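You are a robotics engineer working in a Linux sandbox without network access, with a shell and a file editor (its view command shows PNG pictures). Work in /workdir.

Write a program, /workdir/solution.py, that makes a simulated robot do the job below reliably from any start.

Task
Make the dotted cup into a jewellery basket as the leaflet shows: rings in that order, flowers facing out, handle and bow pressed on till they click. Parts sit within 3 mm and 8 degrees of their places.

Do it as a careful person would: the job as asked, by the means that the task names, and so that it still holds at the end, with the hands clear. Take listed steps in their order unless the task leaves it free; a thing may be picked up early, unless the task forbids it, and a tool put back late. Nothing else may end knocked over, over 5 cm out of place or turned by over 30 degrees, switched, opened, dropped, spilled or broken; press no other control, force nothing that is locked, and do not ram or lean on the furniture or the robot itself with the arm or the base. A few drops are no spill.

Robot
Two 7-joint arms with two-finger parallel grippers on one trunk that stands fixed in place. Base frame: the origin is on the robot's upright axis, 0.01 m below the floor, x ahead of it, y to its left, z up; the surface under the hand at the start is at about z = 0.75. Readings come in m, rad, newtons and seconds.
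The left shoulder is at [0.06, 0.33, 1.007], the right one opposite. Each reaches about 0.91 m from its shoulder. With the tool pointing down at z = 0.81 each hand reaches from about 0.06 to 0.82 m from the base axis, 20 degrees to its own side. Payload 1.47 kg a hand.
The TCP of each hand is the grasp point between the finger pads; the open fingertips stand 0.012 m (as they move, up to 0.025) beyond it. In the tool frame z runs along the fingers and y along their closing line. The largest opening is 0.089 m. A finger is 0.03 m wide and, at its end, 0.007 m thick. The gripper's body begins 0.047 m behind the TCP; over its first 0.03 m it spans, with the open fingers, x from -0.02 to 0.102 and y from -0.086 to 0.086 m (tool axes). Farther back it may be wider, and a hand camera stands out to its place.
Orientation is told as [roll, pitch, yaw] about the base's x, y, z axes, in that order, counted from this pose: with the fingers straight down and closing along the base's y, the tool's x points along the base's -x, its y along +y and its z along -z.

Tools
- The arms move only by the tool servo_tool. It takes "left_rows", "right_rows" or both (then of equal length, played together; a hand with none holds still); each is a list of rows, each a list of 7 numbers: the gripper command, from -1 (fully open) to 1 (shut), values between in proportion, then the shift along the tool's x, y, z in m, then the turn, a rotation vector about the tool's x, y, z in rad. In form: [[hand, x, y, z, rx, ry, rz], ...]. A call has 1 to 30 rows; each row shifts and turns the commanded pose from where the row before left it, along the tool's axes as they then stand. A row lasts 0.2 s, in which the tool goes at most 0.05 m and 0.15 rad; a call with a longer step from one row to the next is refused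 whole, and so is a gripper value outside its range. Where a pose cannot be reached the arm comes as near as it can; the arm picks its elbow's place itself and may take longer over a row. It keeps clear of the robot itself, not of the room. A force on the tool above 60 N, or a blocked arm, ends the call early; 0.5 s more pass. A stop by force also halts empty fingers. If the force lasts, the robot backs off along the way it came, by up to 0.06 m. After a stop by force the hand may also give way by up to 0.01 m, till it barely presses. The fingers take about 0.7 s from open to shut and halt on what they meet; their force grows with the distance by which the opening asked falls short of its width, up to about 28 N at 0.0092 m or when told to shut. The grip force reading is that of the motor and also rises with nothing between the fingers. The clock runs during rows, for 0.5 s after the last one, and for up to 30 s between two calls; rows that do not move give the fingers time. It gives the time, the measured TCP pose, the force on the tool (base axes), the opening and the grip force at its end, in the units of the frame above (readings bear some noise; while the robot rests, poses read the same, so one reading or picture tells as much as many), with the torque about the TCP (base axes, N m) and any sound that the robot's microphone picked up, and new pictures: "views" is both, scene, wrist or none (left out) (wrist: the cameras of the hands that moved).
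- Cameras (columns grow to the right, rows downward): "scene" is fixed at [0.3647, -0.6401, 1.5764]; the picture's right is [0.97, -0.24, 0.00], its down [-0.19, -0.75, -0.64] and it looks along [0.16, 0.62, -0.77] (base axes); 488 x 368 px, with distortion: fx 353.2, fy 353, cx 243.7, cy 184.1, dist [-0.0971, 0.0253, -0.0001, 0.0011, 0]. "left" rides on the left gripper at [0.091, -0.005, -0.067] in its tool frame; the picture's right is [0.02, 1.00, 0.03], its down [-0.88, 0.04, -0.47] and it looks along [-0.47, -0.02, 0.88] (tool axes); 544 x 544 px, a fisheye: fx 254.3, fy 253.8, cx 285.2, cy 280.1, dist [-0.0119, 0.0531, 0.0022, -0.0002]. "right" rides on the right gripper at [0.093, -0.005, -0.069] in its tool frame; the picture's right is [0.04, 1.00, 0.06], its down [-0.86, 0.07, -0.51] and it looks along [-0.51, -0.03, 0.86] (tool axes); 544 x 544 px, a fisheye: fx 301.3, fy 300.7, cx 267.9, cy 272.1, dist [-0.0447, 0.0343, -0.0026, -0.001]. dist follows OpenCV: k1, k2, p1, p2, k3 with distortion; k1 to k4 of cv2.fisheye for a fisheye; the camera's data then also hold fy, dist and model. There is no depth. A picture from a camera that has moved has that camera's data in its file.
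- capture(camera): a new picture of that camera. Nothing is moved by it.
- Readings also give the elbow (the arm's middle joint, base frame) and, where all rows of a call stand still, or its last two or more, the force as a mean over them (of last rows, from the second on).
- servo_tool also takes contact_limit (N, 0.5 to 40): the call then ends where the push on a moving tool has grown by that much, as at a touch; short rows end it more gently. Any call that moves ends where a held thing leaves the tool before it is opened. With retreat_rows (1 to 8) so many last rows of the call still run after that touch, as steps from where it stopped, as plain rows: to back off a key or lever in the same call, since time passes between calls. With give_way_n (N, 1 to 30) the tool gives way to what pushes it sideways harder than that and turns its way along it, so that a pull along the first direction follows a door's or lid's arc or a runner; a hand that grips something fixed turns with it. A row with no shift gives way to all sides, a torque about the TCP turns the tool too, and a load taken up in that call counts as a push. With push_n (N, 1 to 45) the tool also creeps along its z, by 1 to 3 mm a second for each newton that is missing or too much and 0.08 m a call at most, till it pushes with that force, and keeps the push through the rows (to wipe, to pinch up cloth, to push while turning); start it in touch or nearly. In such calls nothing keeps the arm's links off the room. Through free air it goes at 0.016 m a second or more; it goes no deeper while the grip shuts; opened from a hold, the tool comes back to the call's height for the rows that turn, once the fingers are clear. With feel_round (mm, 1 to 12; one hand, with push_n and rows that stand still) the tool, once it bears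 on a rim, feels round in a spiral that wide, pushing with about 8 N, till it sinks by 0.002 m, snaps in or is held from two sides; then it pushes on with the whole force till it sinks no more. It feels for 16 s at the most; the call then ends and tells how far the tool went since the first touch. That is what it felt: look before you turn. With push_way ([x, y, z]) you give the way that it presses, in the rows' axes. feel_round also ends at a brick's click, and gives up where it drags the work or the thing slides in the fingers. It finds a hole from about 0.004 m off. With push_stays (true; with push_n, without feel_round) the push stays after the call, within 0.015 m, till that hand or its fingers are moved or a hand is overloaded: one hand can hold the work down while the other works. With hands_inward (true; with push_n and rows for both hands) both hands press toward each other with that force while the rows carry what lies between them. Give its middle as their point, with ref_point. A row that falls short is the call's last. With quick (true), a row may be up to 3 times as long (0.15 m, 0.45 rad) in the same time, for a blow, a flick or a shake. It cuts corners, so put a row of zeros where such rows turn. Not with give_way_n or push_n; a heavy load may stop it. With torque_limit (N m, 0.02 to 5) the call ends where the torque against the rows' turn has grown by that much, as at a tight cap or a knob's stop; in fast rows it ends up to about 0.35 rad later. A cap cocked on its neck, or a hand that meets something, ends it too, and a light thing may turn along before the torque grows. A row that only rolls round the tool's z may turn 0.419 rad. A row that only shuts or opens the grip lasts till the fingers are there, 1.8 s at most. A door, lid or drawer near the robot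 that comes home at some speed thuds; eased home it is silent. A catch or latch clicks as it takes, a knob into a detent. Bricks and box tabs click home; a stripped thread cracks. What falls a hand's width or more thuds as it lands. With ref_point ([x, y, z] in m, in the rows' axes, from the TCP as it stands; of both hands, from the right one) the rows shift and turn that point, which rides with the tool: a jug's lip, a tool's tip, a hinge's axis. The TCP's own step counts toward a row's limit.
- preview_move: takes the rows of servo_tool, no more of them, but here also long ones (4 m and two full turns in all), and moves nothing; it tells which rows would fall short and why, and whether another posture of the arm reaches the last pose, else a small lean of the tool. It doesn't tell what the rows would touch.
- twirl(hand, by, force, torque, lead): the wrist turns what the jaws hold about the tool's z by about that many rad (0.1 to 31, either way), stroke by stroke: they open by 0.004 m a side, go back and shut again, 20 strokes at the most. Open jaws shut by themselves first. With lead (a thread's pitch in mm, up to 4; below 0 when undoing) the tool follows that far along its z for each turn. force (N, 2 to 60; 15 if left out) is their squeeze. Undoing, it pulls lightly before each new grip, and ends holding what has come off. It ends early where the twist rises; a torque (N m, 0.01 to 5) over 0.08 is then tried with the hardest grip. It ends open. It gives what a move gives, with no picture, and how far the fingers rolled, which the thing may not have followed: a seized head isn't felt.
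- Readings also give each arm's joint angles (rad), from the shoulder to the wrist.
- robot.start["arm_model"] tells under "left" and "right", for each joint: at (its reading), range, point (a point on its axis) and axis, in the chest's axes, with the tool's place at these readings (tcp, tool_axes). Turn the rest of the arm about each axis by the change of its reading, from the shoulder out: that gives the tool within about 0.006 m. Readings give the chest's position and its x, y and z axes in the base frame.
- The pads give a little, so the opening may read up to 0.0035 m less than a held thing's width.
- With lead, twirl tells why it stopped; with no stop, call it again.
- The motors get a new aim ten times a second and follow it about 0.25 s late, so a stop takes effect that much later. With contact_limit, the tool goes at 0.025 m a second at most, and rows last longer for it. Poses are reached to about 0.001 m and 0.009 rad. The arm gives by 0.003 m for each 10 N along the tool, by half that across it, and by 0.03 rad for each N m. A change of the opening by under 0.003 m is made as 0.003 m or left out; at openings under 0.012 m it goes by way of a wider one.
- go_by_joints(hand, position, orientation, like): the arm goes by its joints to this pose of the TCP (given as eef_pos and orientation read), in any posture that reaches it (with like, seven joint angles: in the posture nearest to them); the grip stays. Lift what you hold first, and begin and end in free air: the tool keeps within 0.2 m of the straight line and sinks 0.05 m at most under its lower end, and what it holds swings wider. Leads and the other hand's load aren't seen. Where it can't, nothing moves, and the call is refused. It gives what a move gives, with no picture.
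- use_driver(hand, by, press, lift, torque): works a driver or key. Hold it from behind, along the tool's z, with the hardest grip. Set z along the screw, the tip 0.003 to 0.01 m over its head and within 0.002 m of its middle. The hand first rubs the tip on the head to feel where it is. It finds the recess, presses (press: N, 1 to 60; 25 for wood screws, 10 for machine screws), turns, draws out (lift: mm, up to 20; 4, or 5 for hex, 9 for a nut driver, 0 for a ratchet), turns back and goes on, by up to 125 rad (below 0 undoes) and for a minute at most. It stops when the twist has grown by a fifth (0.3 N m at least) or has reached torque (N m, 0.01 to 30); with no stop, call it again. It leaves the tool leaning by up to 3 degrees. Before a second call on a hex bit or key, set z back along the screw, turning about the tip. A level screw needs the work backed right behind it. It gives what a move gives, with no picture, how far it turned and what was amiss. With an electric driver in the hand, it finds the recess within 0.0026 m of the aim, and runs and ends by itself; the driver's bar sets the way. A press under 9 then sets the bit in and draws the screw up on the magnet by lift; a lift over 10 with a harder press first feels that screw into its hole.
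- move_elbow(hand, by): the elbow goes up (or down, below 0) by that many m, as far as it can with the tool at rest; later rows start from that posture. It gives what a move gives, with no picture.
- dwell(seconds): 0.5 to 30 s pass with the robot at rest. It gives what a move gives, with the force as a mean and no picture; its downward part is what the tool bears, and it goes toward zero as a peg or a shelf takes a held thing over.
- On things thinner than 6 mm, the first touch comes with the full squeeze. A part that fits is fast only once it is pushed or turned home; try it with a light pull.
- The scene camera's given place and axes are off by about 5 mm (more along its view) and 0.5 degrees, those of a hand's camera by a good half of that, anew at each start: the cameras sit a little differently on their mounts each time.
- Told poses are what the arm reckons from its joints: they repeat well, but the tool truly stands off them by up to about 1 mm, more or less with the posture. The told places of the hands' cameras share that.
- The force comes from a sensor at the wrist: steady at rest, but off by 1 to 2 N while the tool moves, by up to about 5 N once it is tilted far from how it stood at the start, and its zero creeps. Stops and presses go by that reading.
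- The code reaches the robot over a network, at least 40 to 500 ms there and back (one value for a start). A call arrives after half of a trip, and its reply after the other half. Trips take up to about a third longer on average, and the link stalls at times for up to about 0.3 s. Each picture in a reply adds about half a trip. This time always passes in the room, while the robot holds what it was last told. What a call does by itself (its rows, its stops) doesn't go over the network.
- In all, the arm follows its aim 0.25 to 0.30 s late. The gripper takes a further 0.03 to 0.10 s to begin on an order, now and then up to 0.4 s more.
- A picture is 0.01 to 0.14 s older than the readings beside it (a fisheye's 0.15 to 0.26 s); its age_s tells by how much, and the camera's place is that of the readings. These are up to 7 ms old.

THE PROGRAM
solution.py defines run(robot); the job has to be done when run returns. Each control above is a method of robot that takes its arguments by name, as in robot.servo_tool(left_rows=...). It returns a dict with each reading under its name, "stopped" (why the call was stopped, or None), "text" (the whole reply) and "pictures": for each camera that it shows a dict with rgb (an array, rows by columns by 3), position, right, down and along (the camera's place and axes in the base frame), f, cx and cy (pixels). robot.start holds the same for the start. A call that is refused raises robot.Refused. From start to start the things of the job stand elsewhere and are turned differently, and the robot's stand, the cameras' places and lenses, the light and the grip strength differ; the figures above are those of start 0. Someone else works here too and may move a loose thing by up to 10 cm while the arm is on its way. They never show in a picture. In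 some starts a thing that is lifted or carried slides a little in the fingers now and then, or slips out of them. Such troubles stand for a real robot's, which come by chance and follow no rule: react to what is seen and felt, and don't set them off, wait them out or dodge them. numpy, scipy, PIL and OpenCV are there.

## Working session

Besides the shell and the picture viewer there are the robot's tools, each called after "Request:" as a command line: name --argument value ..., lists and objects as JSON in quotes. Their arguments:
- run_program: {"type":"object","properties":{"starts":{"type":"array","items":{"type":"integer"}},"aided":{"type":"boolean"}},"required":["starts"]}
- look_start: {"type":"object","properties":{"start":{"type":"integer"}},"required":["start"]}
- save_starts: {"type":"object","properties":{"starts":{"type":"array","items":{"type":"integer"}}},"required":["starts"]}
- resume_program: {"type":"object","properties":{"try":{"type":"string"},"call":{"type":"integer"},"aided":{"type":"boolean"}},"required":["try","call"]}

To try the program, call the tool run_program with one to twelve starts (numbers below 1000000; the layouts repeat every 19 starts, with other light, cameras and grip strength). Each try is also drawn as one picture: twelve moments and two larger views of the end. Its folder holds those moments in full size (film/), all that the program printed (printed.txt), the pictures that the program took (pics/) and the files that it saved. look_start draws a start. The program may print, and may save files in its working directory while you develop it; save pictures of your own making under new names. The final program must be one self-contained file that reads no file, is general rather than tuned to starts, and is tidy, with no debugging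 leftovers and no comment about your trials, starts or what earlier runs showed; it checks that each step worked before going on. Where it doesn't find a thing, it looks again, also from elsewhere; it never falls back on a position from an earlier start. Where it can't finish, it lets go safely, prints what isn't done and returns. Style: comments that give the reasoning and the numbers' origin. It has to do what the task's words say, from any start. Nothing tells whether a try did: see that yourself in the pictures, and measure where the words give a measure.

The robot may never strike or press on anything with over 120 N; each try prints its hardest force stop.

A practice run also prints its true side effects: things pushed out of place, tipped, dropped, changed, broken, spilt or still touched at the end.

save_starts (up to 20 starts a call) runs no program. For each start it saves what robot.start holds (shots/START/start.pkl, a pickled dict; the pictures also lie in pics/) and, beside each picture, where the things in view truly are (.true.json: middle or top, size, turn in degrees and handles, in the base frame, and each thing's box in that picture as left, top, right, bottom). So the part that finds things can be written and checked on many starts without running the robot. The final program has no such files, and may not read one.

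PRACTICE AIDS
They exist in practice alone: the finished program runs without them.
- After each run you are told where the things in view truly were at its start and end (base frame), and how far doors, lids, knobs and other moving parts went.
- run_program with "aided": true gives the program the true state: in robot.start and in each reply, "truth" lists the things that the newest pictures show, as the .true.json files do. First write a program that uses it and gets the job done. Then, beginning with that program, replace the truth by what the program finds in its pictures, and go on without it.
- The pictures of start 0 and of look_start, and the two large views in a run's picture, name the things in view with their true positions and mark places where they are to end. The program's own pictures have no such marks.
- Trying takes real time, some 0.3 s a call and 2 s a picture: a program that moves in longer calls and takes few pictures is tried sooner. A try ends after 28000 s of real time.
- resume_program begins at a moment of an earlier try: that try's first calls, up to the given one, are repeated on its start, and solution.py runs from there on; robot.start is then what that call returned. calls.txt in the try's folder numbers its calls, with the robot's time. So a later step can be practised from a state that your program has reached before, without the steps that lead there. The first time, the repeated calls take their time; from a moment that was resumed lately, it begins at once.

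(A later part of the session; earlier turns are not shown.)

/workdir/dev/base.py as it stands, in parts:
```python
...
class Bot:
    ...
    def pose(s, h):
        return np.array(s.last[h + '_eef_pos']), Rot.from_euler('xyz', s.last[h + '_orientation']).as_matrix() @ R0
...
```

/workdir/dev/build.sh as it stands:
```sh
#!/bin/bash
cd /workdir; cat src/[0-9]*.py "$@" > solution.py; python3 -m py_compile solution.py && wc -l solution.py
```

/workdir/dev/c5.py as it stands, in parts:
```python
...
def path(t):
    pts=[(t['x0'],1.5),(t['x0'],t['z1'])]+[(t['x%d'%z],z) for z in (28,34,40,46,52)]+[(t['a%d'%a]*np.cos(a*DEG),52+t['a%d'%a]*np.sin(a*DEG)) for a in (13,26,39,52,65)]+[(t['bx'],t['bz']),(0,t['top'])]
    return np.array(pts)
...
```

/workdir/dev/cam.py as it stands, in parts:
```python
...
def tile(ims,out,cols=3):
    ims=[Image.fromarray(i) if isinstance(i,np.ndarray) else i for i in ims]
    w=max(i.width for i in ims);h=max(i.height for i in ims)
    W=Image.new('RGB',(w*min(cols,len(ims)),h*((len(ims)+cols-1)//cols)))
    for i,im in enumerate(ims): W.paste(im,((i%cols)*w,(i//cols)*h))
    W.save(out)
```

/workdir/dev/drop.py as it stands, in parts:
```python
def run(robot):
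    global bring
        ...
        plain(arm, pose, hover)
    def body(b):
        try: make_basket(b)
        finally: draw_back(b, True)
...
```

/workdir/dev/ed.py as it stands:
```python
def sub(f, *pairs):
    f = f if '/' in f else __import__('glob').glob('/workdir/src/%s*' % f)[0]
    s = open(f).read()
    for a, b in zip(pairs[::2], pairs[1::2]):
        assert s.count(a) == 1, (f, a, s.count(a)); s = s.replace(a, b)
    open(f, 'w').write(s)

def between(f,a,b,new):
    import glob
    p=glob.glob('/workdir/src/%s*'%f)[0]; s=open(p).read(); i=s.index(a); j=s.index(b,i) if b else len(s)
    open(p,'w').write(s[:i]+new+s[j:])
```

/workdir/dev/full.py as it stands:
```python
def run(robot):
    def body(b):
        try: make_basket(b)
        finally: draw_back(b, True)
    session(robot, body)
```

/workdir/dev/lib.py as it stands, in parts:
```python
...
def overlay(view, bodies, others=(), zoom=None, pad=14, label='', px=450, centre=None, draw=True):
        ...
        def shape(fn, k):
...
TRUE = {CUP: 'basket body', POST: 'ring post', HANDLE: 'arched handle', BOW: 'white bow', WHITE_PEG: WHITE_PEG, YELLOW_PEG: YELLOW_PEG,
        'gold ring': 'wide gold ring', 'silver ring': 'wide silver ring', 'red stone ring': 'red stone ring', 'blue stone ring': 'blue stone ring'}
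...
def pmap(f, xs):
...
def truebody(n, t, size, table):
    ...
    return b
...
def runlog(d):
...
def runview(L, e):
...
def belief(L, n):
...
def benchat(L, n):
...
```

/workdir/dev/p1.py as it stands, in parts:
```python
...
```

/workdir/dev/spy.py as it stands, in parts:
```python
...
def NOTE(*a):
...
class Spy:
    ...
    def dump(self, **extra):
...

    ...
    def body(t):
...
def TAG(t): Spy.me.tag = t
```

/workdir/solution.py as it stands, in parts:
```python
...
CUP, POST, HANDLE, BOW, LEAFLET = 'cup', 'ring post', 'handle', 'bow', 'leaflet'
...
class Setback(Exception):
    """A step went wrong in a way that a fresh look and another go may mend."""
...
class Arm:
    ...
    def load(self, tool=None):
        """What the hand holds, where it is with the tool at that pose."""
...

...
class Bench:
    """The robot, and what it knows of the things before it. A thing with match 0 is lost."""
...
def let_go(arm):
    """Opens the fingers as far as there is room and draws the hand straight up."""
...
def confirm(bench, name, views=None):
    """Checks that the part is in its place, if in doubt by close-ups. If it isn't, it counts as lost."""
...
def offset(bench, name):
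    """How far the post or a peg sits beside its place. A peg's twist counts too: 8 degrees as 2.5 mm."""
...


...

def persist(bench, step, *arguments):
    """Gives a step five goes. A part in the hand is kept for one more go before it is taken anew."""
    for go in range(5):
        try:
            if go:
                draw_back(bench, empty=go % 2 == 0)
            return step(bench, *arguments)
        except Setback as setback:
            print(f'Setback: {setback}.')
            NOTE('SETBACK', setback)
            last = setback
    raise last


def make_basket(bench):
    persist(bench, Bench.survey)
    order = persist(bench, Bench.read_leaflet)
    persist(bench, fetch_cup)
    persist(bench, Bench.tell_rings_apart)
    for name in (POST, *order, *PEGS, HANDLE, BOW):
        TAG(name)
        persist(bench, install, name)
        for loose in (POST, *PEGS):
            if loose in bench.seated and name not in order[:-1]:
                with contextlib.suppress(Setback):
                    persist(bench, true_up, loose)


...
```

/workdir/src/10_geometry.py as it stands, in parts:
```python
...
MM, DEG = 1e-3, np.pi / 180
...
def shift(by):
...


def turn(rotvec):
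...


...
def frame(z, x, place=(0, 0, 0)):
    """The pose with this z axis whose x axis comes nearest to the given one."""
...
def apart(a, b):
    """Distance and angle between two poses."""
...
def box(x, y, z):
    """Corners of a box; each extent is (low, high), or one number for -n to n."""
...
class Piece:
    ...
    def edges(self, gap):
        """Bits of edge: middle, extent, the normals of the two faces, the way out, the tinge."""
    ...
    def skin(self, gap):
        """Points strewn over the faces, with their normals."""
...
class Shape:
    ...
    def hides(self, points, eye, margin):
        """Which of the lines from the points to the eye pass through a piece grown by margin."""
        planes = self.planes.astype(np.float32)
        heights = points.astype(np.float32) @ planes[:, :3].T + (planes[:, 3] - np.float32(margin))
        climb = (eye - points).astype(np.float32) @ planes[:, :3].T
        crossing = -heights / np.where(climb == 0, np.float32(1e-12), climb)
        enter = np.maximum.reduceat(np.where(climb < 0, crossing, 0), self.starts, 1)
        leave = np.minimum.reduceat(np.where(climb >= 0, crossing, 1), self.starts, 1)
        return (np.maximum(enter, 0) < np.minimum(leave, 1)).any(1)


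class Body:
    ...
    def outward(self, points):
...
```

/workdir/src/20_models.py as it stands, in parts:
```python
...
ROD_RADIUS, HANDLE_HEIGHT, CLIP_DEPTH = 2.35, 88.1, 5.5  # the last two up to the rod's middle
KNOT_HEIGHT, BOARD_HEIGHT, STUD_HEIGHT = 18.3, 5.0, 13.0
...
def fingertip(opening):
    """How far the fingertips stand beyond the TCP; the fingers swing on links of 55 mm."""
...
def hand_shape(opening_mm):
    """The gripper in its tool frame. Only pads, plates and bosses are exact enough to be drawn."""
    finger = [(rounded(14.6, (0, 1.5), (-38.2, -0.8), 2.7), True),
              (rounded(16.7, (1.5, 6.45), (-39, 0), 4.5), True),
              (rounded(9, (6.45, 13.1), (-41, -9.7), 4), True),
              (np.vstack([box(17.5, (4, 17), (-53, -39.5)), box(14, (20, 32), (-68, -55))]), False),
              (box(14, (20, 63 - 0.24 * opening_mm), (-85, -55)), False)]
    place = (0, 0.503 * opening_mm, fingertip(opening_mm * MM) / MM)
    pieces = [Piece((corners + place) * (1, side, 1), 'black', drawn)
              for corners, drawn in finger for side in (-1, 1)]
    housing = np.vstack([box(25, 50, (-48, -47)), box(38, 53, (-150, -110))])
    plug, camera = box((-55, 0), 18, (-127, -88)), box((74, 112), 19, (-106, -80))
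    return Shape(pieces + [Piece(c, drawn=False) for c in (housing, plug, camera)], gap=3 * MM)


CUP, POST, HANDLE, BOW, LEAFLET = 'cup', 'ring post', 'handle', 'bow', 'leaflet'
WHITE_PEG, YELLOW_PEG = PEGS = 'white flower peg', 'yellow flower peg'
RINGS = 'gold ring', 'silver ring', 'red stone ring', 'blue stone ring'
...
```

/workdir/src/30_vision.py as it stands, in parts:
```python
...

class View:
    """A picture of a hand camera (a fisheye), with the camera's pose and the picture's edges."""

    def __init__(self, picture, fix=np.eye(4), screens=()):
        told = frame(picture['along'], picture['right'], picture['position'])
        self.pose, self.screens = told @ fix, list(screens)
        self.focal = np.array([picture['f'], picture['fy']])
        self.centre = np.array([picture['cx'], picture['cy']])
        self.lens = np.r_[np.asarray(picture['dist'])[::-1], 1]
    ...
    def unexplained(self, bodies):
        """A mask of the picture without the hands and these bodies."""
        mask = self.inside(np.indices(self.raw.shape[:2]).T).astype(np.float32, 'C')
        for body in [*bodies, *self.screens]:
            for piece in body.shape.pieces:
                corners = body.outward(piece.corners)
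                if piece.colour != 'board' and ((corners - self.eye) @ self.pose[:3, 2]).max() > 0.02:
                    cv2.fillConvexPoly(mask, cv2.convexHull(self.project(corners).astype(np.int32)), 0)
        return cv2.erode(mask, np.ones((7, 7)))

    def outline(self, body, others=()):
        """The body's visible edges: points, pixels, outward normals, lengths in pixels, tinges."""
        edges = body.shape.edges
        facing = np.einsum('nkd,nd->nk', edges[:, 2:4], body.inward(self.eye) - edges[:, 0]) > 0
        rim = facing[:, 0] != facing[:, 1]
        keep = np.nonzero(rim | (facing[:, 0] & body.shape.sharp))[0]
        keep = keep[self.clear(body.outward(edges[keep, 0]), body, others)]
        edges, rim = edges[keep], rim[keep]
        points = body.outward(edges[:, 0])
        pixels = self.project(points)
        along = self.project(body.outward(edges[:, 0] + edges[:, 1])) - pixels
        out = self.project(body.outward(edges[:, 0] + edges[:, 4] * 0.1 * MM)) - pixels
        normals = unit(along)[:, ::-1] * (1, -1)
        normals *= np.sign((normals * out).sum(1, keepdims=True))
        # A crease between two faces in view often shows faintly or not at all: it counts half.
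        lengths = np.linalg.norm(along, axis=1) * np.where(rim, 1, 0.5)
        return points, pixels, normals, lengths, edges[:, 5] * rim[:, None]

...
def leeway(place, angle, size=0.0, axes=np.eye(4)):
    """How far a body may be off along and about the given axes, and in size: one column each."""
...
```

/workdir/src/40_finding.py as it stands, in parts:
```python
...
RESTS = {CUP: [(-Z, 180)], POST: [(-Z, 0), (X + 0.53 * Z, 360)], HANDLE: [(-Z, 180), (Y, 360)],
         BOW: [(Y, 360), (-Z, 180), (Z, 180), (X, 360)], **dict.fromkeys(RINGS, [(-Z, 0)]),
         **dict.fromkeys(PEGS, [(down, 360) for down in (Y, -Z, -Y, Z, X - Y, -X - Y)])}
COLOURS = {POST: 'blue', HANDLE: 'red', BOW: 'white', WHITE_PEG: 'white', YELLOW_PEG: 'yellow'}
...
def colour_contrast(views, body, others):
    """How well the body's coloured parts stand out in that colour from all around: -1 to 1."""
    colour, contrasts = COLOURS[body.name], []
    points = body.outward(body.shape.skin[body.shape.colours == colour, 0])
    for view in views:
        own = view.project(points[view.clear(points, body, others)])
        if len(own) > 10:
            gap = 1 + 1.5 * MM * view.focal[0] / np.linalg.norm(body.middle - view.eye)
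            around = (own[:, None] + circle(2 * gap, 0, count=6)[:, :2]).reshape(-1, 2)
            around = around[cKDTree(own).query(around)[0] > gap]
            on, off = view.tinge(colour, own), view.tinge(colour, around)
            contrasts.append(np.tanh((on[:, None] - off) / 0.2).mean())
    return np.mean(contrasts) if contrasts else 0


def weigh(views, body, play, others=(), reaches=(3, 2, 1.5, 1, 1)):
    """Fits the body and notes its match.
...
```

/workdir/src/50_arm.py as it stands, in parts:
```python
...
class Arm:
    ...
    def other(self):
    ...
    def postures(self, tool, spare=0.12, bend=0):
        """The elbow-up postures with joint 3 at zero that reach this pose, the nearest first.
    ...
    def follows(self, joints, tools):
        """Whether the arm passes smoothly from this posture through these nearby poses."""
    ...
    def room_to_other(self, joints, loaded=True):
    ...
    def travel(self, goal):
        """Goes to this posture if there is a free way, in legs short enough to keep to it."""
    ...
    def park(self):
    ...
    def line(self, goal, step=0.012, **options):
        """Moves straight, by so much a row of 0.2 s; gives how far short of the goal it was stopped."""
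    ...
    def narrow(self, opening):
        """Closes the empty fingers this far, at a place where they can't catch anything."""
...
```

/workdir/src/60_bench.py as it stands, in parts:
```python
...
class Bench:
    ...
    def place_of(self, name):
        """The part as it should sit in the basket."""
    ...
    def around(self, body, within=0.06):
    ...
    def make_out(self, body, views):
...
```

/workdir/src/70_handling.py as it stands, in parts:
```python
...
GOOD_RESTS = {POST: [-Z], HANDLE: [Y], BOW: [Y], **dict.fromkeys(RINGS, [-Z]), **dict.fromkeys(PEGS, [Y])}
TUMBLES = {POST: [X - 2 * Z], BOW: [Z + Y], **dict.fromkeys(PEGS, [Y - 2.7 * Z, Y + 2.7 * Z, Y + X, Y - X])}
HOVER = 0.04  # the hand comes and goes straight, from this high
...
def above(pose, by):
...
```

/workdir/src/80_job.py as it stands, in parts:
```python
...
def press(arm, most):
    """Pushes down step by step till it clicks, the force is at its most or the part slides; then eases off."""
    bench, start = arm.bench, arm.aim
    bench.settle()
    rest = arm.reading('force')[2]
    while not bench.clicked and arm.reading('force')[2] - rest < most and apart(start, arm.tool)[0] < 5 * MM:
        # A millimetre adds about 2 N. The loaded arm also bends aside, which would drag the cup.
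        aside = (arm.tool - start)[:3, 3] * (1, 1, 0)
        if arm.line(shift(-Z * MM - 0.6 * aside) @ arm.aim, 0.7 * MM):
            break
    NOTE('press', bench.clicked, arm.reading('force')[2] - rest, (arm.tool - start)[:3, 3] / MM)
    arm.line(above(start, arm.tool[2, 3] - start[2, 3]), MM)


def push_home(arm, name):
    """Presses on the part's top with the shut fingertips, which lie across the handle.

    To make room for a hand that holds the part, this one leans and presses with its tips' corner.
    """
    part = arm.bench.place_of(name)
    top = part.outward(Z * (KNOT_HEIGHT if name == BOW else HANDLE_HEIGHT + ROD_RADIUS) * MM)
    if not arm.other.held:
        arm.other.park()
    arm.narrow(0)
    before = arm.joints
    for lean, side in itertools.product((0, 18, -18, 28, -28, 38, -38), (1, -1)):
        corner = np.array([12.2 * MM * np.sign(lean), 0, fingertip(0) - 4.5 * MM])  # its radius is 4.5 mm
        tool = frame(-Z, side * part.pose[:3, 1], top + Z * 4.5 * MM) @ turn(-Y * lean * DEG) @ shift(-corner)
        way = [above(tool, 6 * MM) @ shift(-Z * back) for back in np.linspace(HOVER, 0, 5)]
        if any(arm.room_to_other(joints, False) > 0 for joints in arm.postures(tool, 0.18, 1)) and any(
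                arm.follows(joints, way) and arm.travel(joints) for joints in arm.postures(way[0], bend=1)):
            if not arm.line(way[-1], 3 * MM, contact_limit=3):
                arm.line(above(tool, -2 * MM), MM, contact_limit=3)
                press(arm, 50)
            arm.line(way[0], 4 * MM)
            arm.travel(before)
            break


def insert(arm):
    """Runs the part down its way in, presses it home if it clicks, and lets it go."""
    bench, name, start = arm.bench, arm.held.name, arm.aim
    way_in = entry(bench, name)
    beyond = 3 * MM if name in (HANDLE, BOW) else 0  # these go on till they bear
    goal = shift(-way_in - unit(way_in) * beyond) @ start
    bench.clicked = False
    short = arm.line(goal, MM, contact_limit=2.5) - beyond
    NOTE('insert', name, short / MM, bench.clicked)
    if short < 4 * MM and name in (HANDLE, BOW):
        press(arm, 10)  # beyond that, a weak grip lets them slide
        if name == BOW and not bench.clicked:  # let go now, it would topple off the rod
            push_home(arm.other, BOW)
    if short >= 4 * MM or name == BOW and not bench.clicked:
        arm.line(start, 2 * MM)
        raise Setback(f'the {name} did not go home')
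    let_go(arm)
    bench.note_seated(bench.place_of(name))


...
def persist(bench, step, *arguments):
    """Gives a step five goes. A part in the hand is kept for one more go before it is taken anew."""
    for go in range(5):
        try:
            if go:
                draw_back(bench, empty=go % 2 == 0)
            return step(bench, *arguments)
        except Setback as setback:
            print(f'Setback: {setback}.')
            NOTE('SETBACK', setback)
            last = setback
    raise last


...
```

```bash
cd /workdir && cat > tmp/e.py <<'E'
exec(open('dev/ed.py').read())
sub('10',"        return (np.maximum(enter, 0) < np.minimum(leave, 1)).any(1)","        return ((np.maximum(enter, 0) < leave) & (leave < 1)).any(1)")
sub('20',"""    plug, camera = box((-55, 0), 18, (-127, -88)), box((74, 112), 19, (-106, -80))
""","""    plug = box((-55, 0), 18, (-127, -88))
    camera = np.vstack([box((74, 112), 19, (-106, -80)), box((80, 105), 19, (-80, -58))])
""")
sub('30',"@ self.pose[:3, 2]).max() > 0.02:","@ self.pose[:3, 2]).max() > 0.03:")
sub('40',"**dict.fromkeys(RINGS, [(-Z, 0)]),","**dict.fromkeys(RINGS, [(-Z, 0), (X, 180)]),")
sub('70',"TUMBLES = {POST: [X - 2 * Z], BOW: [Z + Y], **dict","TUMBLES = {**dict.fromkeys((POST, *RINGS), [X - 2 * Z]), BOW: [Z + Y],\n           **dict")
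between('80','def push_home','def insert','''def pushing_ways(arm, name):
    """Straight ways in for the shut fingertips, which lie across the handle, to 6 mm above the part.

    To make room for a hand that holds the part, this one leans and presses with its tips' corner,
    which is rounded by 4.5 mm.
    """
    part = arm.bench.place_of(name)
    top = part.outward(Z * (KNOT_HEIGHT if name == BOW else HANDLE_HEIGHT + ROD_RADIUS) * MM)
    for lean, side in itertools.product((0, 18, -18, 28, -28, 38, -38), (1, -1)):
        corner = np.array([12.2 * MM * np.sign(lean), 0, fingertip(0) - 4.5 * MM])
        tool = frame(-Z, side * part.pose[:3, 1], top + Z * 4.5 * MM) @ turn(-Y * lean * DEG) @ shift(-corner)
        if any(arm.room_to_other(joints, False) > 0 for joints in arm.postures(tool, 0.18, 1)):
            yield [above(tool, 6 * MM) @ shift(-Z * back) for back in np.linspace(0.03, 0, 5)]


def push_home(arm, name):
    """Presses on the part's top with the empty hand, and takes that away again."""
    if not arm.other.held:
        arm.other.park()
    for _ in range(2):
        arm.narrow(0)
        before = arm.joints
        for way in pushing_ways(arm, name):
            if any(arm.follows(joints, way) and arm.travel(joints) for joints in arm.postures(way[0], bend=1)):
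                if not arm.line(way[-1], 3 * MM, contact_limit=3):
                    arm.line(above(way[-1], -8 * MM), MM, contact_limit=3)
                    press(arm, 50)
                arm.line(way[0], 4 * MM)
                if not arm.travel(before):
                    arm.park()
                return
        arm.park()


''')
sub('80','''"""Gives a step five goes.''','''"""Gives a step eight goes.''',"for go in range(5):","for go in range(8):",
"apart(start, arm.tool)[0] < 5 * MM","apart(start, arm.tool)[0] < 6 * MM")
E
python3 tmp/e.py; time python3 dev/p1.py | cut -c1-230 | sed 's/(0s)//g; s/gol:.*whi/whi/'
```

```text
 2 cup:r 0.0 5 rin:l 0.1 14 whi:r 1.6 8 yel:r 1.6 8 han:r 0.0 5 bow:r 2.9 46 
 1 cup:l 0.0 5 rin:l 0.1 13 whi:r 0.3 7 yel:r 1.9 7 han:r 0.0 4 bow:D r 0.5 43(2s) 
 4 cup:r 0.0 5 rin:l 0.0 15 whi:r 1.4 8 yel:r 1.6 8 han:r 0.0 5 bow:r 2.5 49 
 7 cup:l 0.0 5 rin:l 0.0 14 whi:r 0.3 7 yel:r 1.9 7 han:r 0.0 5 bow:D r 0.6 16(4s) 
 6 cup:l 0.0 5 rin:l 0.0 13 whi:r 0.3 7 yel:D r 0.4 30(5s) han:r 0.1 4 bow:D r 0.4 43(2s) 
 9 cup:l 0.0 5 rin:l 0.0 13 whi:r 1.9 7 yel:r 1.9 7 han:r 0.0 4 bow:r 3.3 43 
 8 cup:l 0.0 5 rin:l 0.0 13 whi:r 1.9 7 yel:D r 0.6 7(7s) han:r 0.0 4 bow:r 2.9 43 
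10 cup:l 0.0 5 rin:l 0.4 14 whi:r 1.7 8 yel:D r 0.1 32(5s) han:r 0.0 5 bow:r 2.9 46 
11 cup:r 0.0 5 rin:l 0.0 14 whi:r 1.9 7 yel:D r 0.1 31(5s) han:r 0.0 5 bow:D r 0.2 21(2s) 
12 cup:r 0.0 5 rin:l 0.1 14 whi:r 0.5 7 yel:D r 0.1 31(5s) han:r 0.0 5 bow:r 2.9 44 
14 cup:r 0.1 5 rin:l 0.0 13 whi:r 0.3 7 yel:r 1.9 7 han:r 0.0 4 bow:D r 0.7 16(3s) 
15 cup:r 0.0 5 rin:r 0.4 14 whi:r 1.6 8 yel:r 1.0 8 han:r 0.0 5 bow:r 2.9 47 
13 cup:l 0.0 5 rin:l 0.0 15 whi:r 0.3 8 yel:D r 0.3 33(6s) han:r 0.0 5 bow:r 2.9 48 
17 cup:l 0.0 5 rin:l 0.0 15 whi:r 1.6 8 yel:r 1.6 8 han:r 0.0 5 bow:r 3.0 49 
16 cup:r 0.0 5 rin:l 0.4 14 whi:r 1.6 7 yel:D r 0.1 31(4s) han:r 0.0 5 bow:D r 0.2 21(1s) 
18 cup:l 0.0 5 rin:l 0.0 15 whi:r 1.6 8 yel:D r 0.1 33(5s) han:r 0.0 5 bow:r 2.5 48 
19 cup:l 0.0 5 rin:l 0.0 13 whi:r 1.9 7 yel:r 0.3 7 han:r 0.0 5 bow:D r 0.2 21(1s) 
24 cup:l 0.0 5 rin:l 0.1 14 whi:r 0.3 8 yel:D r 1.0 32(14s) han:r 0.0 5 bow:r 2.9 46 
22 cup:r 0.0 5 rin:r 0.4 15 whi:r 0.1 8 yel:D r 0.7 9(6s) han:r 0.0 5 bow:D r 1.4 23(12s) 
real	0m59.850s
user	1m54.546s
sys	0m0.269s
```

```bash
cd /workdir && cat > src/00_head.py <<'E'
"""Builds the jewellery basket: ring post, four rings, two flower pegs, handle and bow.

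Seeing. There is no depth, so every thing has a model of convex pieces, whose edges are fitted to
several pictures of the hand cameras. The same models keep the arms clear of the things. The
cameras' true places on the hands, the table's height, the kit's size, the order of the rings and
the place of every thing are all measured anew.

Working. The cup is first stood where both hands reach it. Then, part by part, one hand brings the
part while the other hand's camera looks on from the side, so that part and cup are lined up in the
same pair of pictures. Handle and bow are pressed till the microphone hears them click. Each part
is looked at in its place before the next is taken.

Mishaps. Whatever doesn't look or feel as it should raises a Setback. The hands then draw back, what
is lost is looked for, and the step is done again from the state that is found.
"""
E
cat > tmp/e.py <<'E'
exec(open('dev/ed.py').read())
between('80','def make_basket',None,'''def put_on(bench, name):
    """Puts the part in its place, and sets right what has been jolted by that."""
    TAG(name)
    persist(bench, install, name)
    if name not in RINGS or all(ring in bench.seated for ring in RINGS):
        for loose in (POST, *PEGS):
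            if loose in bench.seated:
                with contextlib.suppress(Setback):
                    persist(bench, true_up, loose, goes=3)


def make_basket(bench, to_do):
    """Takes the leaflet's steps in their order, and strikes each off the list when it is done."""
    persist(bench, Bench.survey)
    order = persist(bench, Bench.read_leaflet)
    persist(bench, fetch_cup)
    persist(bench, Bench.tell_rings_apart)
    for name in (POST, *order, *PEGS, HANDLE, BOW):
        put_on(bench, name)
        to_do.remove(name)
    views = persist(bench, basket_views)
    for name in PEGS:  # they only hang on the rim, and the cup has been pressed on since
        to_do.append(name)
        if not confirm(bench, name, views):
            put_on(bench, name)
        if offset(bench, name) < 2.5 * MM:
            to_do.remove(name)


def clear_hands(bench):
    """Puts back what a hand still holds, or else lowers it till it touches; then parks the arms."""
    with contextlib.suppress(Setback):
        persist(bench, draw_back, True, goes=2)
    for arm in bench.arms:
        with contextlib.suppress(Setback):
            if arm.held:
                arm.line(above(arm.aim, bench.table - arm.load()[0].bottom), 2 * MM, contact_limit=2)
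                let_go(arm)
            arm.park()


def run(robot):
    bench, to_do = Bench(robot), [POST, *RINGS, *PEGS, HANDLE, BOW]
    try:
        make_basket(bench, to_do)
    except Setback as setback:
        print(f'Cannot go on: {setback}.')
    finally:
        clear_hands(bench)
    print(f'Not in place: {", ".join(to_do)}.' if to_do else 'The basket is finished.')
''')
sub('80','''def persist(bench, step, *arguments):
    """Gives a step eight goes.''','''def persist(bench, step, *arguments, goes=8):
    """Gives a step several goes.''',"for go in range(8):","for go in range(goes):")
open('dev/full.py','w').write('''final_run = run
def run(robot):
    spy = Spy(robot); init = Bench.__init__
    def hook(self, r): init(self, r); spy.bench = self
    Bench.__init__ = hook
    try: final_run(spy)
    except Exception: traceback.print_exc(limit=-3)
    Bench.__init__ = init
    spy.dump(fix={a.name: a.fix for a in spy.bench.arms})
''')
s=open('dev/drop.py').read()
s='spied_run = run\n'+s[:s.index('    def body(b)')]+'    try: spied_run(robot)\n    finally: bring = plain\n'
open('dev/drop.py','w').write(s)
E
python3 tmp/e.py
cat > dev/final.sh <<'E'
#!/bin/bash
cd /workdir; cat src/[0-9]*.py | grep -v -E "^\s*(NOTE|TAG)\(|^    old = body.at\(body.pose\)$" > solution.py; python3 -m py_compile solution.py && wc -l solution.py
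python3 -m pyflakes solution.py 2>/dev/null; awk 'length>120{print FILENAME": "FNR": "length}' solution.py
E
chmod +x dev/final.sh; dev/final.sh; dev/build.sh dev/spy.py dev/full.py
```

```text
2045 solution.py
solution.py: 1976: 127
2136 solution.py
```

Request:
run_program --starts '[207,208,209,210,211,212,219,222]' --aided true

```text
start 207: the program ran to its end; ended at 1408 s after 853 calls; force stops 0; side effects: none; picture: runs/025_start207/film.png
truly, at the start (base frame, m): basket body middle [0.62, 0.084, 0.774], turned -62.0 degrees; ring post middle [0.652, 0.408, 0.777], turned -33.0 degrees; wide gold ring middle [0.501, 0.33, 0.763], turned -74.0 degrees; blue stone ring middle [0.576, 0.336, 0.763], turned 114.0 degrees; red stone ring middle [0.582, 0.261, 0.763], turned -44.0 degrees; wide silver ring middle [0.507, 0.255, 0.763], turned -24.0 degrees; white flower peg middle [0.507, -0.314, 0.758], turned -136.0 degrees; yellow flower peg middle [0.649, -0.347, 0.758], turned -18.0 degrees; arched handle middle [0.637, -0.243, 0.803], turned -90.0 degrees; white bow middle [0.547, -0.186, 0.758], turned 76.0 degrees; ring board middle [0.587, 0.337, 0.756], turned -85.0 degrees; trim board middle [0.608, -0.286, 0.761], turned -90.0 degrees
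truly, at the end (base frame, m): basket body middle [0.384, 0.002, 0.774], turned -90.0 degrees; ring post middle [0.384, 0.002, 0.777], turned -63.0 degrees; wide gold ring middle [0.383, 0.001, 0.759], turned -102.0 degrees; blue stone ring middle [0.383, 0.002, 0.766], turned 88.0 degrees; red stone ring middle [0.383, 0.002, 0.772], turned -73.0 degrees; wide silver ring middle [0.384, 0.002, 0.778], turned -66.0 degrees; white flower peg middle [0.34, 0.001, 0.801], turned -89.0 degrees; yellow flower peg middle [0.427, 0.002, 0.801], turned 90.0 degrees; arched handle middle [0.384, 0.002, 0.827], turned 90.0 degrees; white bow middle [0.384, 0.002, 0.88], turned -90.0 degrees; ring board middle [0.587, 0.337, 0.756], turned -85.0 degrees; trim board middle [0.608, -0.286, 0.761], turned -90.0 degrees
The basket is finished.

start 208: the program ran to its end; ended at 1450 s after 848 calls; force stops 0; side effects: none; picture: runs/025_start208/film.png
truly, at the start (base frame, m): basket body middle [0.634, 0.096, 0.775], turned -98.0 degrees; ring post middle [0.527, 0.409, 0.779], turned -140.0 degrees; wide gold ring middle [0.539, 0.335, 0.765], turned -52.0 degrees; blue stone ring middle [0.635, 0.295, 0.765], turned 143.0 degrees; red stone ring middle [0.607, 0.363, 0.765], turned 167.0 degrees; wide silver ring middle [0.567, 0.267, 0.765], turned -173.0 degrees; white flower peg middle [0.557, -0.105, 0.76], turned -52.0 degrees; yellow flower peg middle [0.658, -0.277, 0.76], turned 67.0 degrees; arched handle middle [0.696, -0.118, 0.804], turned -94.0 degrees; white bow middle [0.787, -0.118, 0.76], turned -91.0 degrees; ring board middle [0.617, 0.367, 0.758], turned -68.0 degrees; trim board middle [0.659, -0.157, 0.763], turned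 -94.0 degrees
truly, at the end (base frame, m): basket body middle [0.38, -0.001, 0.775], turned -88.0 degrees; ring post middle [0.38, -0.001, 0.779], turned 144.0 degrees; wide silver ring middle [0.379, 0.001, 0.78], turned 114.0 degrees; white flower peg middle [0.338, -0.003, 0.802], turned -87.0 degrees; yellow flower peg middle [0.422, 0.001, 0.802], turned 93.0 degrees; arched handle middle [0.38, -0.001, 0.827], turned 92.0 degrees; white bow middle [0.38, -0.001, 0.879], turned -88.0 degrees; ring board middle [0.617, 0.367, 0.758], turned -68.0 degrees
The basket is finished.

start 209: the program ran to its end; ended at 1387 s after 770 calls; force stops 0; side effects: none; picture: runs/025_start209/film.png
truly, at the start (base frame, m): basket body middle [0.631, 0.037, 0.774], turned -88.0 degrees; ring post middle [0.707, 0.161, 0.777], turned -99.0 degrees; wide gold ring middle [0.557, 0.164, 0.765], turned -87.0 degrees; blue stone ring middle [0.624, 0.166, 0.765], turned 124.0 degrees; red stone ring middle [0.622, 0.233, 0.765], turned 159.0 degrees; wide silver ring middle [0.555, 0.231, 0.765], turned 175.0 degrees; white flower peg middle [0.475, -0.36, 0.76], turned -165.0 degrees; yellow flower peg middle [0.549, -0.177, 0.765], turned -41.0 degrees; arched handle middle [0.627, -0.286, 0.801], turned -97.0 degrees; white bow middle [0.72, -0.32, 0.76], turned 27.0 degrees; trim board middle [0.596, -0.321, 0.762], turned -97.0 degrees; ring board middle [0.632, 0.233, 0.758], turned -89.0 degrees
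truly, at the end (base frame, m): basket body middle [0.378, -0.002, 0.774], turned -89.0 degrees; ring post middle [0.378, -0.001, 0.777], turned -142.0 degrees; wide silver ring middle [0.378, -0.001, 0.778], turned 113.0 degrees; white flower peg middle [0.339, -0.002, 0.798], turned -88.0 degrees; yellow flower peg middle [0.416, 0.0, 0.798], turned 92.0 degrees; arched handle middle [0.378, -0.002, 0.822], turned 91.0 degrees; white bow middle [0.378, -0.002, 0.869], turned -89.0 degrees; trim board middle [0.596, -0.321, 0.762], turned -97.0 degrees; ring board middle [0.632, 0.233, 0.758], turned -89.0 degrees
The basket is finished.

start 210: the program ran to its end; ended at 2137 s after 1331 calls; force stops 0; side effects: none; picture: runs/025_start210/film.png
truly, at the start (base frame, m): basket body middle [0.668, 0.041, 0.756], turned -78.0 degrees; ring post middle [0.757, 0.155, 0.759], turned -100.0 degrees; wide gold ring middle [0.624, 0.274, 0.747], turned -115.0 degrees; blue stone ring middle [0.686, 0.252, 0.747], turned -91.0 degrees; red stone ring middle [0.602, 0.211, 0.747], turned -42.0 degrees; wide silver ring middle [0.664, 0.189, 0.747], turned 151.0 degrees; white flower peg middle [0.519, -0.257, 0.747], turned 39.0 degrees; yellow flower peg middle [0.586, -0.236, 0.742], turned -117.0 degrees; arched handle middle [0.694, -0.249, 0.782], turned -96.0 degrees; white bow middle [0.734, -0.153, 0.737], turned 147.0 degrees; ring board middle [0.695, 0.249, 0.74], turned -109.0 degrees; trim board middle [0.664, -0.284, 0.745], turned -96.0 degrees
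truly, at the end (base frame, m): basket body middle [0.379, -0.002, 0.756], turned -88.0 degrees; ring post middle [0.379, -0.002, 0.759], turned -24.0 degrees; wide silver ring middle [0.379, -0.003, 0.76], turned 89.0 degrees; white flower peg middle [0.519, -0.257, 0.747], turned 39.0 degrees; yellow flower peg middle [0.586, -0.236, 0.742], turned -117.0 degrees; arched handle middle [0.694, -0.249, 0.782], turned -96.0 degrees; white bow middle [0.734, -0.153, 0.737], turned 147.0 degrees; trim board middle [0.664, -0.284, 0.745], turned -96.0 degrees
Setback: the cup slipped out of the fingers.
Setback: the white flower peg is nowhere to be seen.
Setback: the white flower peg is nowhere to be seen.
Setback: the white flower peg is nowhere to be seen.
Setback: the white flower peg is nowhere to be seen.
Setback: the white flower peg is nowhere to be seen.
Setback: the white flower peg is nowhere to be seen.
Setback: the white flower peg is nowhere to be seen.
Setback: the white flower peg is nowhere to be seen.
Cannot go on: the white flower peg is nowhere to be seen.
Not in place: white flower peg, yellow flower peg, handle, bow.

start 211: the program ran to its end; ended at 1223 s after 794 calls; force stops 0; side effects: none; picture: runs/025_start211/film.png
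truly, at the start (base frame, m): basket body middle [0.689, -0.093, 0.758], turned -87.0 degrees; ring post middle [0.755, 0.164, 0.762], turned 15.0 degrees; wide gold ring middle [0.703, 0.149, 0.749], turned -80.0 degrees; blue stone ring middle [0.634, 0.157, 0.749], turned -80.0 degrees; red stone ring middle [0.695, 0.079, 0.749], turned 132.0 degrees; wide silver ring middle [0.625, 0.088, 0.749], turned 138.0 degrees; white flower peg middle [0.512, -0.332, 0.743], turned 125.0 degrees; yellow flower peg middle [0.599, -0.365, 0.743], turned -126.0 degrees; arched handle middle [0.664, -0.267, 0.786], turned -112.0 degrees; white bow middle [0.671, -0.338, 0.743], turned 166.0 degrees; trim board middle [0.624, -0.293, 0.746], turned -112.0 degrees
truly, at the end (base frame, m): basket body middle [0.381, 0.001, 0.758], turned -89.0 degrees; ring post middle [0.38, 0.001, 0.762], turned 90.0 degrees; wide silver ring middle [0.38, 0.0, 0.763], turned 105.0 degrees; white flower peg middle [0.34, -0.001, 0.784], turned -87.0 degrees; yellow flower peg middle [0.421, 0.001, 0.784], turned 91.0 degrees; arched handle middle [0.381, 0.001, 0.808], turned 91.0 degrees; white bow middle [0.381, 0.001, 0.857], turned -88.0 degrees; trim board middle [0.628, -0.295, 0.746], turned -112.0 degrees
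The basket is finished.

start 212: the program ran to its end; ended at 1333 s after 831 calls; force stops 0; side effects: none; picture: runs/025_start212/film.png
truly, at the start (base frame, m): basket body middle [0.717, -0.238, 0.761], turned -97.0 degrees; ring post middle [0.794, -0.046, 0.764], turned 109.0 degrees; wide gold ring middle [0.722, 0.056, 0.75], turned 70.0 degrees; blue stone ring middle [0.706, -0.016, 0.75], turned 86.0 degrees; red stone ring middle [0.65, 0.073, 0.75], turned 119.0 degrees; wide silver ring middle [0.633, 0.0, 0.75], turned 138.0 degrees; white flower peg middle [0.441, -0.481, 0.75], turned 130.0 degrees; yellow flower peg middle [0.606, -0.504, 0.745], turned 54.0 degrees; arched handle middle [0.631, -0.52, 0.79], turned -110.0 degrees; white bow middle [0.509, -0.561, 0.745], turned -99.0 degrees; trim board middle [0.588, -0.549, 0.748], turned -110.0 degrees
truly, at the end (base frame, m): basket body middle [0.378, -0.001, 0.761], turned -90.0 degrees; ring post middle [0.378, -0.001, 0.764], turned -83.0 degrees; wide silver ring middle [0.377, -0.001, 0.765], turned -178.0 degrees; white flower peg middle [0.335, -0.001, 0.787], turned -90.0 degrees; yellow flower peg middle [0.421, 0.0, 0.787], turned 92.0 degrees; arched handle middle [0.378, -0.001, 0.814], turned 90.0 degrees; white bow middle [0.378, -0.001, 0.866], turned -90.0 degrees; trim board middle [0.591, -0.55, 0.748], turned -110.0 degrees
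The basket is finished.

start 219: the program ran to its end; ended at 1358 s after 817 calls; force stops 0; side effects: none; picture: runs/025_start219/film.png
truly, at the start (base frame, m): basket body middle [0.722, 0.083, 0.763], turned -76.0 degrees; ring post middle [0.839, 0.26, 0.767], turned 60.0 degrees; wide gold ring middle [0.737, 0.194, 0.754], turned 77.0 degrees; blue stone ring middle [0.666, 0.199, 0.754], turned -78.0 degrees; red stone ring middle [0.742, 0.264, 0.754], turned -44.0 degrees; wide silver ring middle [0.671, 0.269, 0.754], turned -17.0 degrees; white flower peg middle [0.573, -0.278, 0.746], turned -35.0 degrees; yellow flower peg middle [0.666, -0.138, 0.748], turned 163.0 degrees; arched handle middle [0.748, -0.143, 0.791], turned -91.0 degrees; white bow middle [0.738, -0.256, 0.748], turned -15.0 degrees; ring board middle [0.752, 0.264, 0.747], turned -94.0 degrees; trim board middle [0.714, -0.182, 0.751], turned -91.0 degrees
truly, at the end (base frame, m): basket body middle [0.376, 0.0, 0.763], turned -88.0 degrees; ring post middle [0.377, 0.001, 0.767], turned 136.0 degrees; wide gold ring middle [0.378, 0.0, 0.75], turned 35.0 degrees; blue stone ring middle [0.376, 0.001, 0.756], turned -120.0 degrees; red stone ring middle [0.377, 0.0, 0.762], turned -89.0 degrees; wide silver ring middle [0.377, 0.0, 0.768], turned -72.0 degrees; white flower peg middle [0.336, -0.002, 0.789], turned -86.0 degrees; yellow flower peg middle [0.417, 0.002, 0.789], turned 94.0 degrees; arched handle middle [0.376, 0.0, 0.814], turned -88.0 degrees; white bow middle [0.376, 0.0, 0.863], turned -87.0 degrees
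The basket is finished.

start 222: the program ran to its end; ended at 1213 s after 779 calls; force stops 0; side effects: none; picture: runs/025_start222/film.png
truly, at the start (base frame, m): basket body middle [0.656, 0.042, 0.762], turned -94.0 degrees; ring post middle [0.676, 0.342, 0.766], turned -81.0 degrees; wide gold ring middle [0.669, 0.259, 0.752], turned -77.0 degrees; blue stone ring middle [0.671, 0.187, 0.752], turned 97.0 degrees; red stone ring middle [0.598, 0.184, 0.752], turned 154.0 degrees; wide silver ring middle [0.596, 0.257, 0.752], turned 176.0 degrees; white flower peg middle [0.47, -0.299, 0.752], turned -139.0 degrees; yellow flower peg middle [0.763, -0.182, 0.747], turned 172.0 degrees; arched handle middle [0.661, -0.211, 0.791], turned -93.0 degrees; white bow middle [0.633, -0.25, 0.747], turned -102.0 degrees; trim board middle [0.63, -0.251, 0.75], turned -93.0 degrees; ring board middle [0.679, 0.26, 0.745], turned -88.0 degrees; jewellery basket leaflet middle [0.911, -0.043, 0.868], turned -97.0 degrees
truly, at the end (base frame, m): basket body middle [0.381, 0.002, 0.762], turned -90.0 degrees; ring post middle [0.381, 0.002, 0.766], turned -142.0 degrees; wide silver ring middle [0.381, 0.003, 0.767], turned 142.0 degrees; white flower peg middle [0.339, 0.002, 0.789], turned -91.0 degrees; yellow flower peg middle [0.423, 0.002, 0.789], turned 90.0 degrees; arched handle middle [0.381, 0.002, 0.814], turned 90.0 degrees; white bow middle [0.381, 0.002, 0.865], turned -90.0 degrees; trim board middle [0.631, -0.25, 0.75], turned -93.0 degrees; ring board middle [0.679, 0.26, 0.745], turned -88.0 degrees
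The basket is finished.
```

```bash
cd /workdir && grep -h "white flower" runs/025_start210/notes.txt | cut -c1-80 | head -9; python3 - <<'E'
exec(open('/workdir/dev/lib.py').read())
import re
L=runlog('25:210'); n=[int(l.split(':')[0]) for l in open(L['dir']+'/notes.txt') if 'inspect white' in l][0]
es=[e['n'] for e in L['log'] if e['n']<=n][-3:]
views=[runview(L,e) for e in L['log'] if e['n'] in es]; b=benchat(L,n-1)
x=b.make_out(b.things[WHITE_PEG],views); print(x.match,x.middle,x.pose[2,:3],colour_contrast(views,x,[]))
t=truebody(WHITE_PEG,views[0].e['truth'][WHITE_PEG],b.size,b.table); weigh(views,t,leeway(2*MM,3*DEG)); print(t.match,t.middle,colour_contrast(views,t,[]))
tile([overlay(v,[t],px=260,pad=25,draw=d) for d in (0,1) for v in views],'/workdir/tmp/a.png',6)
E
```

```text
63: locate white flower peg 0.45 [ 0.52 -0.26  0.75]
538: inspect white flower peg 0.48 [ 0.52 -0.26  0.75]
547: locate white flower peg 0.43 [ 0.27 -0.11  0.74]
588: locate white flower peg 0.28 [ 0.68 -0.29  0.74]
625: locate white flower peg 0.43 [ 0.41 -0.72  0.75]
639: inspect white flower peg 0.25 [ 0.41 -0.72  0.74]
639: SETBACK the white flower peg is nowhere to be seen
650: locate white flower peg 0.47 [ 0.75 -0.41  0.74]
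663: inspect white flower peg 0.02 [ 0.76 -0.4   0.74]
0.4759971808559502 [ 0.5185 -0.2574  0.7469] [-0.0002  0.0044  1.    ] 0.2853004909774522
0.4724912684680025 [ 0.5186 -0.2573  0.7467] 0.27196573714436717
```

View /workdir/tmp/a.png

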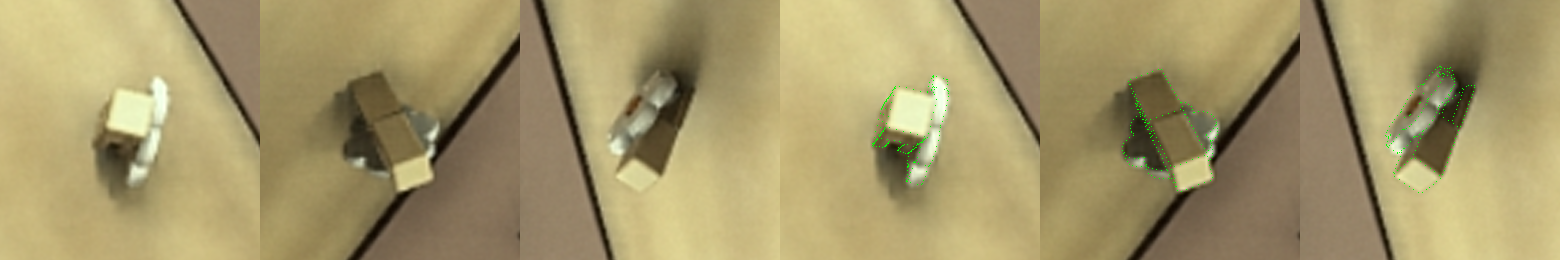

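```bash
cd /workdir && cat > dev/d9.py <<'E'
exec(open('/workdir/dev/lib.py').read())
import re
S=collections.defaultdict(list)
for d in sorted(glob.glob('/workdir/runs/0%s_start*'%sys.argv[1])):
    if not os.path.exists(d+'/notes.txt'): continue
    L=runlog(d)
    for l in open(d+'/notes.txt'):
        m=re.match(r'(\d+): (inspect|locate|take|sits) (.*?) (-?\d\.\d+) \[(.*)\]',l)
        if not m or m[3] not in TRUE: continue
        e=[e for e in L['log'] if e['n']<=int(m[1])][-1]
        if not e['truth']: continue
        p=np.array(m[5].split(),float) if m[2] in('inspect','locate') else belief(L,int(m[1])-1).get(m[3]).middle
        ok=any(np.linalg.norm(p-e['truth'][TRUE[n]]['centre'])<0.015 for n in (RINGS if m[3] in RINGS else [m[3]]) if TRUE[n] in e['truth'])
        S[m[2],'ring' if m[3] in RINGS else m[3][:6],ok].append(float(m[4]))
for k in sorted({k[:2] for k in S}):
    a,b=sorted(S[k+(True,)]),sorted(S[k+(False,)]); print(*k,'true',len(a),a[:5],'false',len(b),b[-4:])
E
python3 dev/d9.py '2[0-5]'
```

```text
Traceback (most recent call last):
  File "/workdir/dev/d9.py", line 12, in <module>
    p=np.array(m[5].split(),float) if m[2] in('inspect','locate') else belief(L,int(m[1])-1).get(m[3]).middle
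                                                                       ^^^^^^^^^^^^^^^^^^^^^^^^^^^^^^^^^^^^^^
AttributeError: 'NoneType' object has no attribute 'middle'
```

```bash
cd /workdir && sed -i "s/        if not e\['truth'\]: continue/        if not e['truth'] or m[2] in ('take','sits') and m[3] not in belief(L,int(m[1])-1): continue/" dev/d9.py; python3 dev/d9.py '2[0-5]'
```

```text
inspect bow true 40 [0.57, 0.57, 0.58, 0.6, 0.6] false 1 [0.47]
inspect cup true 34 [0.69, 0.69, 0.69, 0.7, 0.7] false 6 [0.11, 0.11, 0.53, 0.7]
inspect handle true 29 [0.82, 0.83, 0.84, 0.84, 0.85] false 0 []
inspect ring true 249 [0.7, 0.71, 0.74, 0.75, 0.76] false 8 [0.08, 0.08, 0.41, 0.88]
inspect ring p true 38 [0.33, 0.77, 0.81, 0.86, 0.87] false 1 [-0.13]
inspect white  true 50 [0.06, 0.2, 0.48, 0.48, 0.49] false 4 [0.02, 0.16, 0.25, 0.25]
inspect yellow true 49 [0.16, 0.57, 0.59, 0.6, 0.61] false 5 [0.08, 0.18, 0.24, 0.55]
locate bow true 34 [0.55, 0.6, 0.61, 0.62, 0.62] false 0 []
locate cup true 39 [0.31, 0.49, 0.53, 0.53, 0.53] false 0 []
locate handle true 34 [0.57, 0.78, 0.8, 0.8, 0.81] false 0 []
locate ring true 128 [0.65, 0.67, 0.69, 0.69, 0.7] false 7 [0.7, 0.71, 0.73, 0.78]
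locate ring p true 37 [0.44, 0.73, 0.79, 0.79, 0.8] false 0 []
locate white  true 39 [0.45, 0.48, 0.49, 0.5, 0.51] false 23 [0.43, 0.43, 0.46, 0.47]
locate yellow true 38 [0.45, 0.5, 0.51, 0.56, 0.56] false 2 [0.2, 0.37]
sits bow true 22 [0.64, 0.66, 0.67, 0.68, 0.68] false 0 []
sits ring true 122 [0.48, 0.5, 0.61, 0.61, 0.62] false 0 []
sits ring p true 30 [0.76, 0.76, 0.78, 0.78, 0.78] false 0 []
sits white  true 34 [0.58, 0.58, 0.58, 0.61, 0.61] false 0 []
sits yellow true 32 [0.54, 0.58, 0.61, 0.62, 0.62] false 0 []
take bow true 80 [0.49, 0.53, 0.56, 0.56, 0.57] false 0 []
take cup true 68 [0.59, 0.6, 0.61, 0.61, 0.61] false 0 []
take handle true 54 [0.75, 0.76, 0.77, 0.78, 0.79] false 0 []
take ring true 254 [0.59, 0.61, 0.63, 0.63, 0.63] false 4 [0.15, 0.16, 0.82, 0.88]
take ring p true 122 [0.65, 0.73, 0.75, 0.77, 0.77] false 0 []
take white  true 82 [0.35, 0.38, 0.43, 0.45, 0.45] false 0 []
take yellow true 78 [0.42, 0.51, 0.53, 0.56, 0.57] false 5 [-0.01, 0.01, 0.04, 0.12]
```

```bash
cd /workdir && cat > dev/d10.py <<'E'
# re-weighs the believed poses of pegs and bow in the inspect / take views
exec(open('/workdir/dev/lib.py').read())
import re
def NOTE(*a): pass
def one(d):
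    L=runlog(d); out=[]
    for l in open(d+'/notes.txt'):
        m=re.match(r'(\d+): (inspect|take) (white flower peg|yellow flower peg|bow) (-?\d\.\d+) \[(.*)\]',l)
        if not m: continue
        n=int(m[1]); es=[e for e in L['log'] if e['n']<=n][-3 if m[2]=='inspect' else -1:]; views=[runview(L,e) for e in es]
        b=benchat(L,n); x=b.things.get(m[3])
        if x is None: continue
        if m[2]=='inspect' and float(m[4])<=0.5: b=benchat(L,n-1); x=b.make_out(b.things[m[3]],views)
        else: weigh(views,x,leeway(MM,DEG),b.around(x))
        ok=np.linalg.norm(x.middle-es[-1]['truth'][TRUE[m[3]]]['centre'])<0.003
        out.append(((m[2],m[3][:5],'up' if abs(x.pose[2,2])>0.7 and ok else 'flat' if ok else 'FALSE'),round(float(x.match),2)))
    return out
S=collections.defaultdict(list)
for o in pmap(one,sorted(glob.glob('/workdir/runs/02[02345]_start*'))):
    for k,v in o: S[k].append(v)
for k in sorted(S): a=sorted(S[k]); print(*k,len(a),a[-4:] if k[2]=='FALSE' else a[:4],np.median(a))
E
python3 dev/d10.py; cp -r src tmp/src_bak; cat > tmp/e.py <<'E'
exec(open('dev/ed.py').read())
sub('30',"        return points, pixels, normals, lengths, edges[:, 5] * rim[:, None]",
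"""        faces = np.where(facing[keep, :1], edges[:, 2], edges[:, 3])
        return points, pixels, normals, lengths, edges[:, 5] * (rim & shows_colour(body, faces))[:, None]""",
"class View:",'''def shows_colour(body, normals):
    """The light comes from above: the sides of the small white parts are as dark as anything."""
    return (normals @ body.pose[2, :3] > 0.4) | (body.name not in (WHITE_PEG, BOW))


class View:''')
sub('40',"body.shape.skin[body.shape.colours == colour, 0])","skin[(body.shape.colours == colour) & shows_colour(body, skin[:, 1]), 0])","colour, contrasts = COLOURS[body.name], []","colour, skin, contrasts = COLOURS[body.name], body.shape.skin, []")
E
python3 tmp/e.py; echo; python3 dev/d10.py | grep -v yello
```

```text
inspect bow FALSE 1 [0.47] 0.47
inspect bow flat 40 [0.57, 0.57, 0.58, 0.6] 0.66
inspect white FALSE 7 [0.2, 0.25, 0.25, 0.56] 0.2
inspect white flat 31 [0.61, 0.61, 0.62, 0.62] 0.68
inspect white up 16 [0.48, 0.48, 0.49, 0.5] 0.53
inspect yello FALSE 6 [0.16, 0.18, 0.24, 0.54] 0.16999999999999998
inspect yello flat 44 [0.57, 0.61, 0.64, 0.65] 0.705
inspect yello up 4 [0.58, 0.59, 0.61, 0.62] 0.6
take bow flat 80 [0.52, 0.53, 0.56, 0.57] 0.685
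take white FALSE 2 [0.45, 0.45] 0.45
take white flat 54 [0.5, 0.5, 0.52, 0.57] 0.77
take white up 26 [0.35, 0.39, 0.43, 0.45] 0.565
take yello FALSE 6 [0.03, 0.06, 0.12, 0.44] 0.045
take yello flat 69 [0.51, 0.58, 0.6, 0.62] 0.76
take yello up 8 [0.53, 0.56, 0.62, 0.62] 0.625

inspect bow FALSE 1 [0.49] 0.49
inspect bow flat 40 [0.58, 0.59, 0.6, 0.61] 0.665
inspect white FALSE 7 [0.19, 0.23, 0.25, 0.56] 0.19
inspect white flat 31 [0.62, 0.62, 0.62, 0.62] 0.69
inspect white up 16 [0.56, 0.56, 0.63, 0.64] 0.655
take bow flat 80 [0.53, 0.54, 0.57, 0.58] 0.69
take white FALSE 2 [0.45, 0.45] 0.45
take white flat 54 [0.57, 0.58, 0.61, 0.62] 0.79
take white up 26 [0.47, 0.49, 0.5, 0.51] 0.6
```

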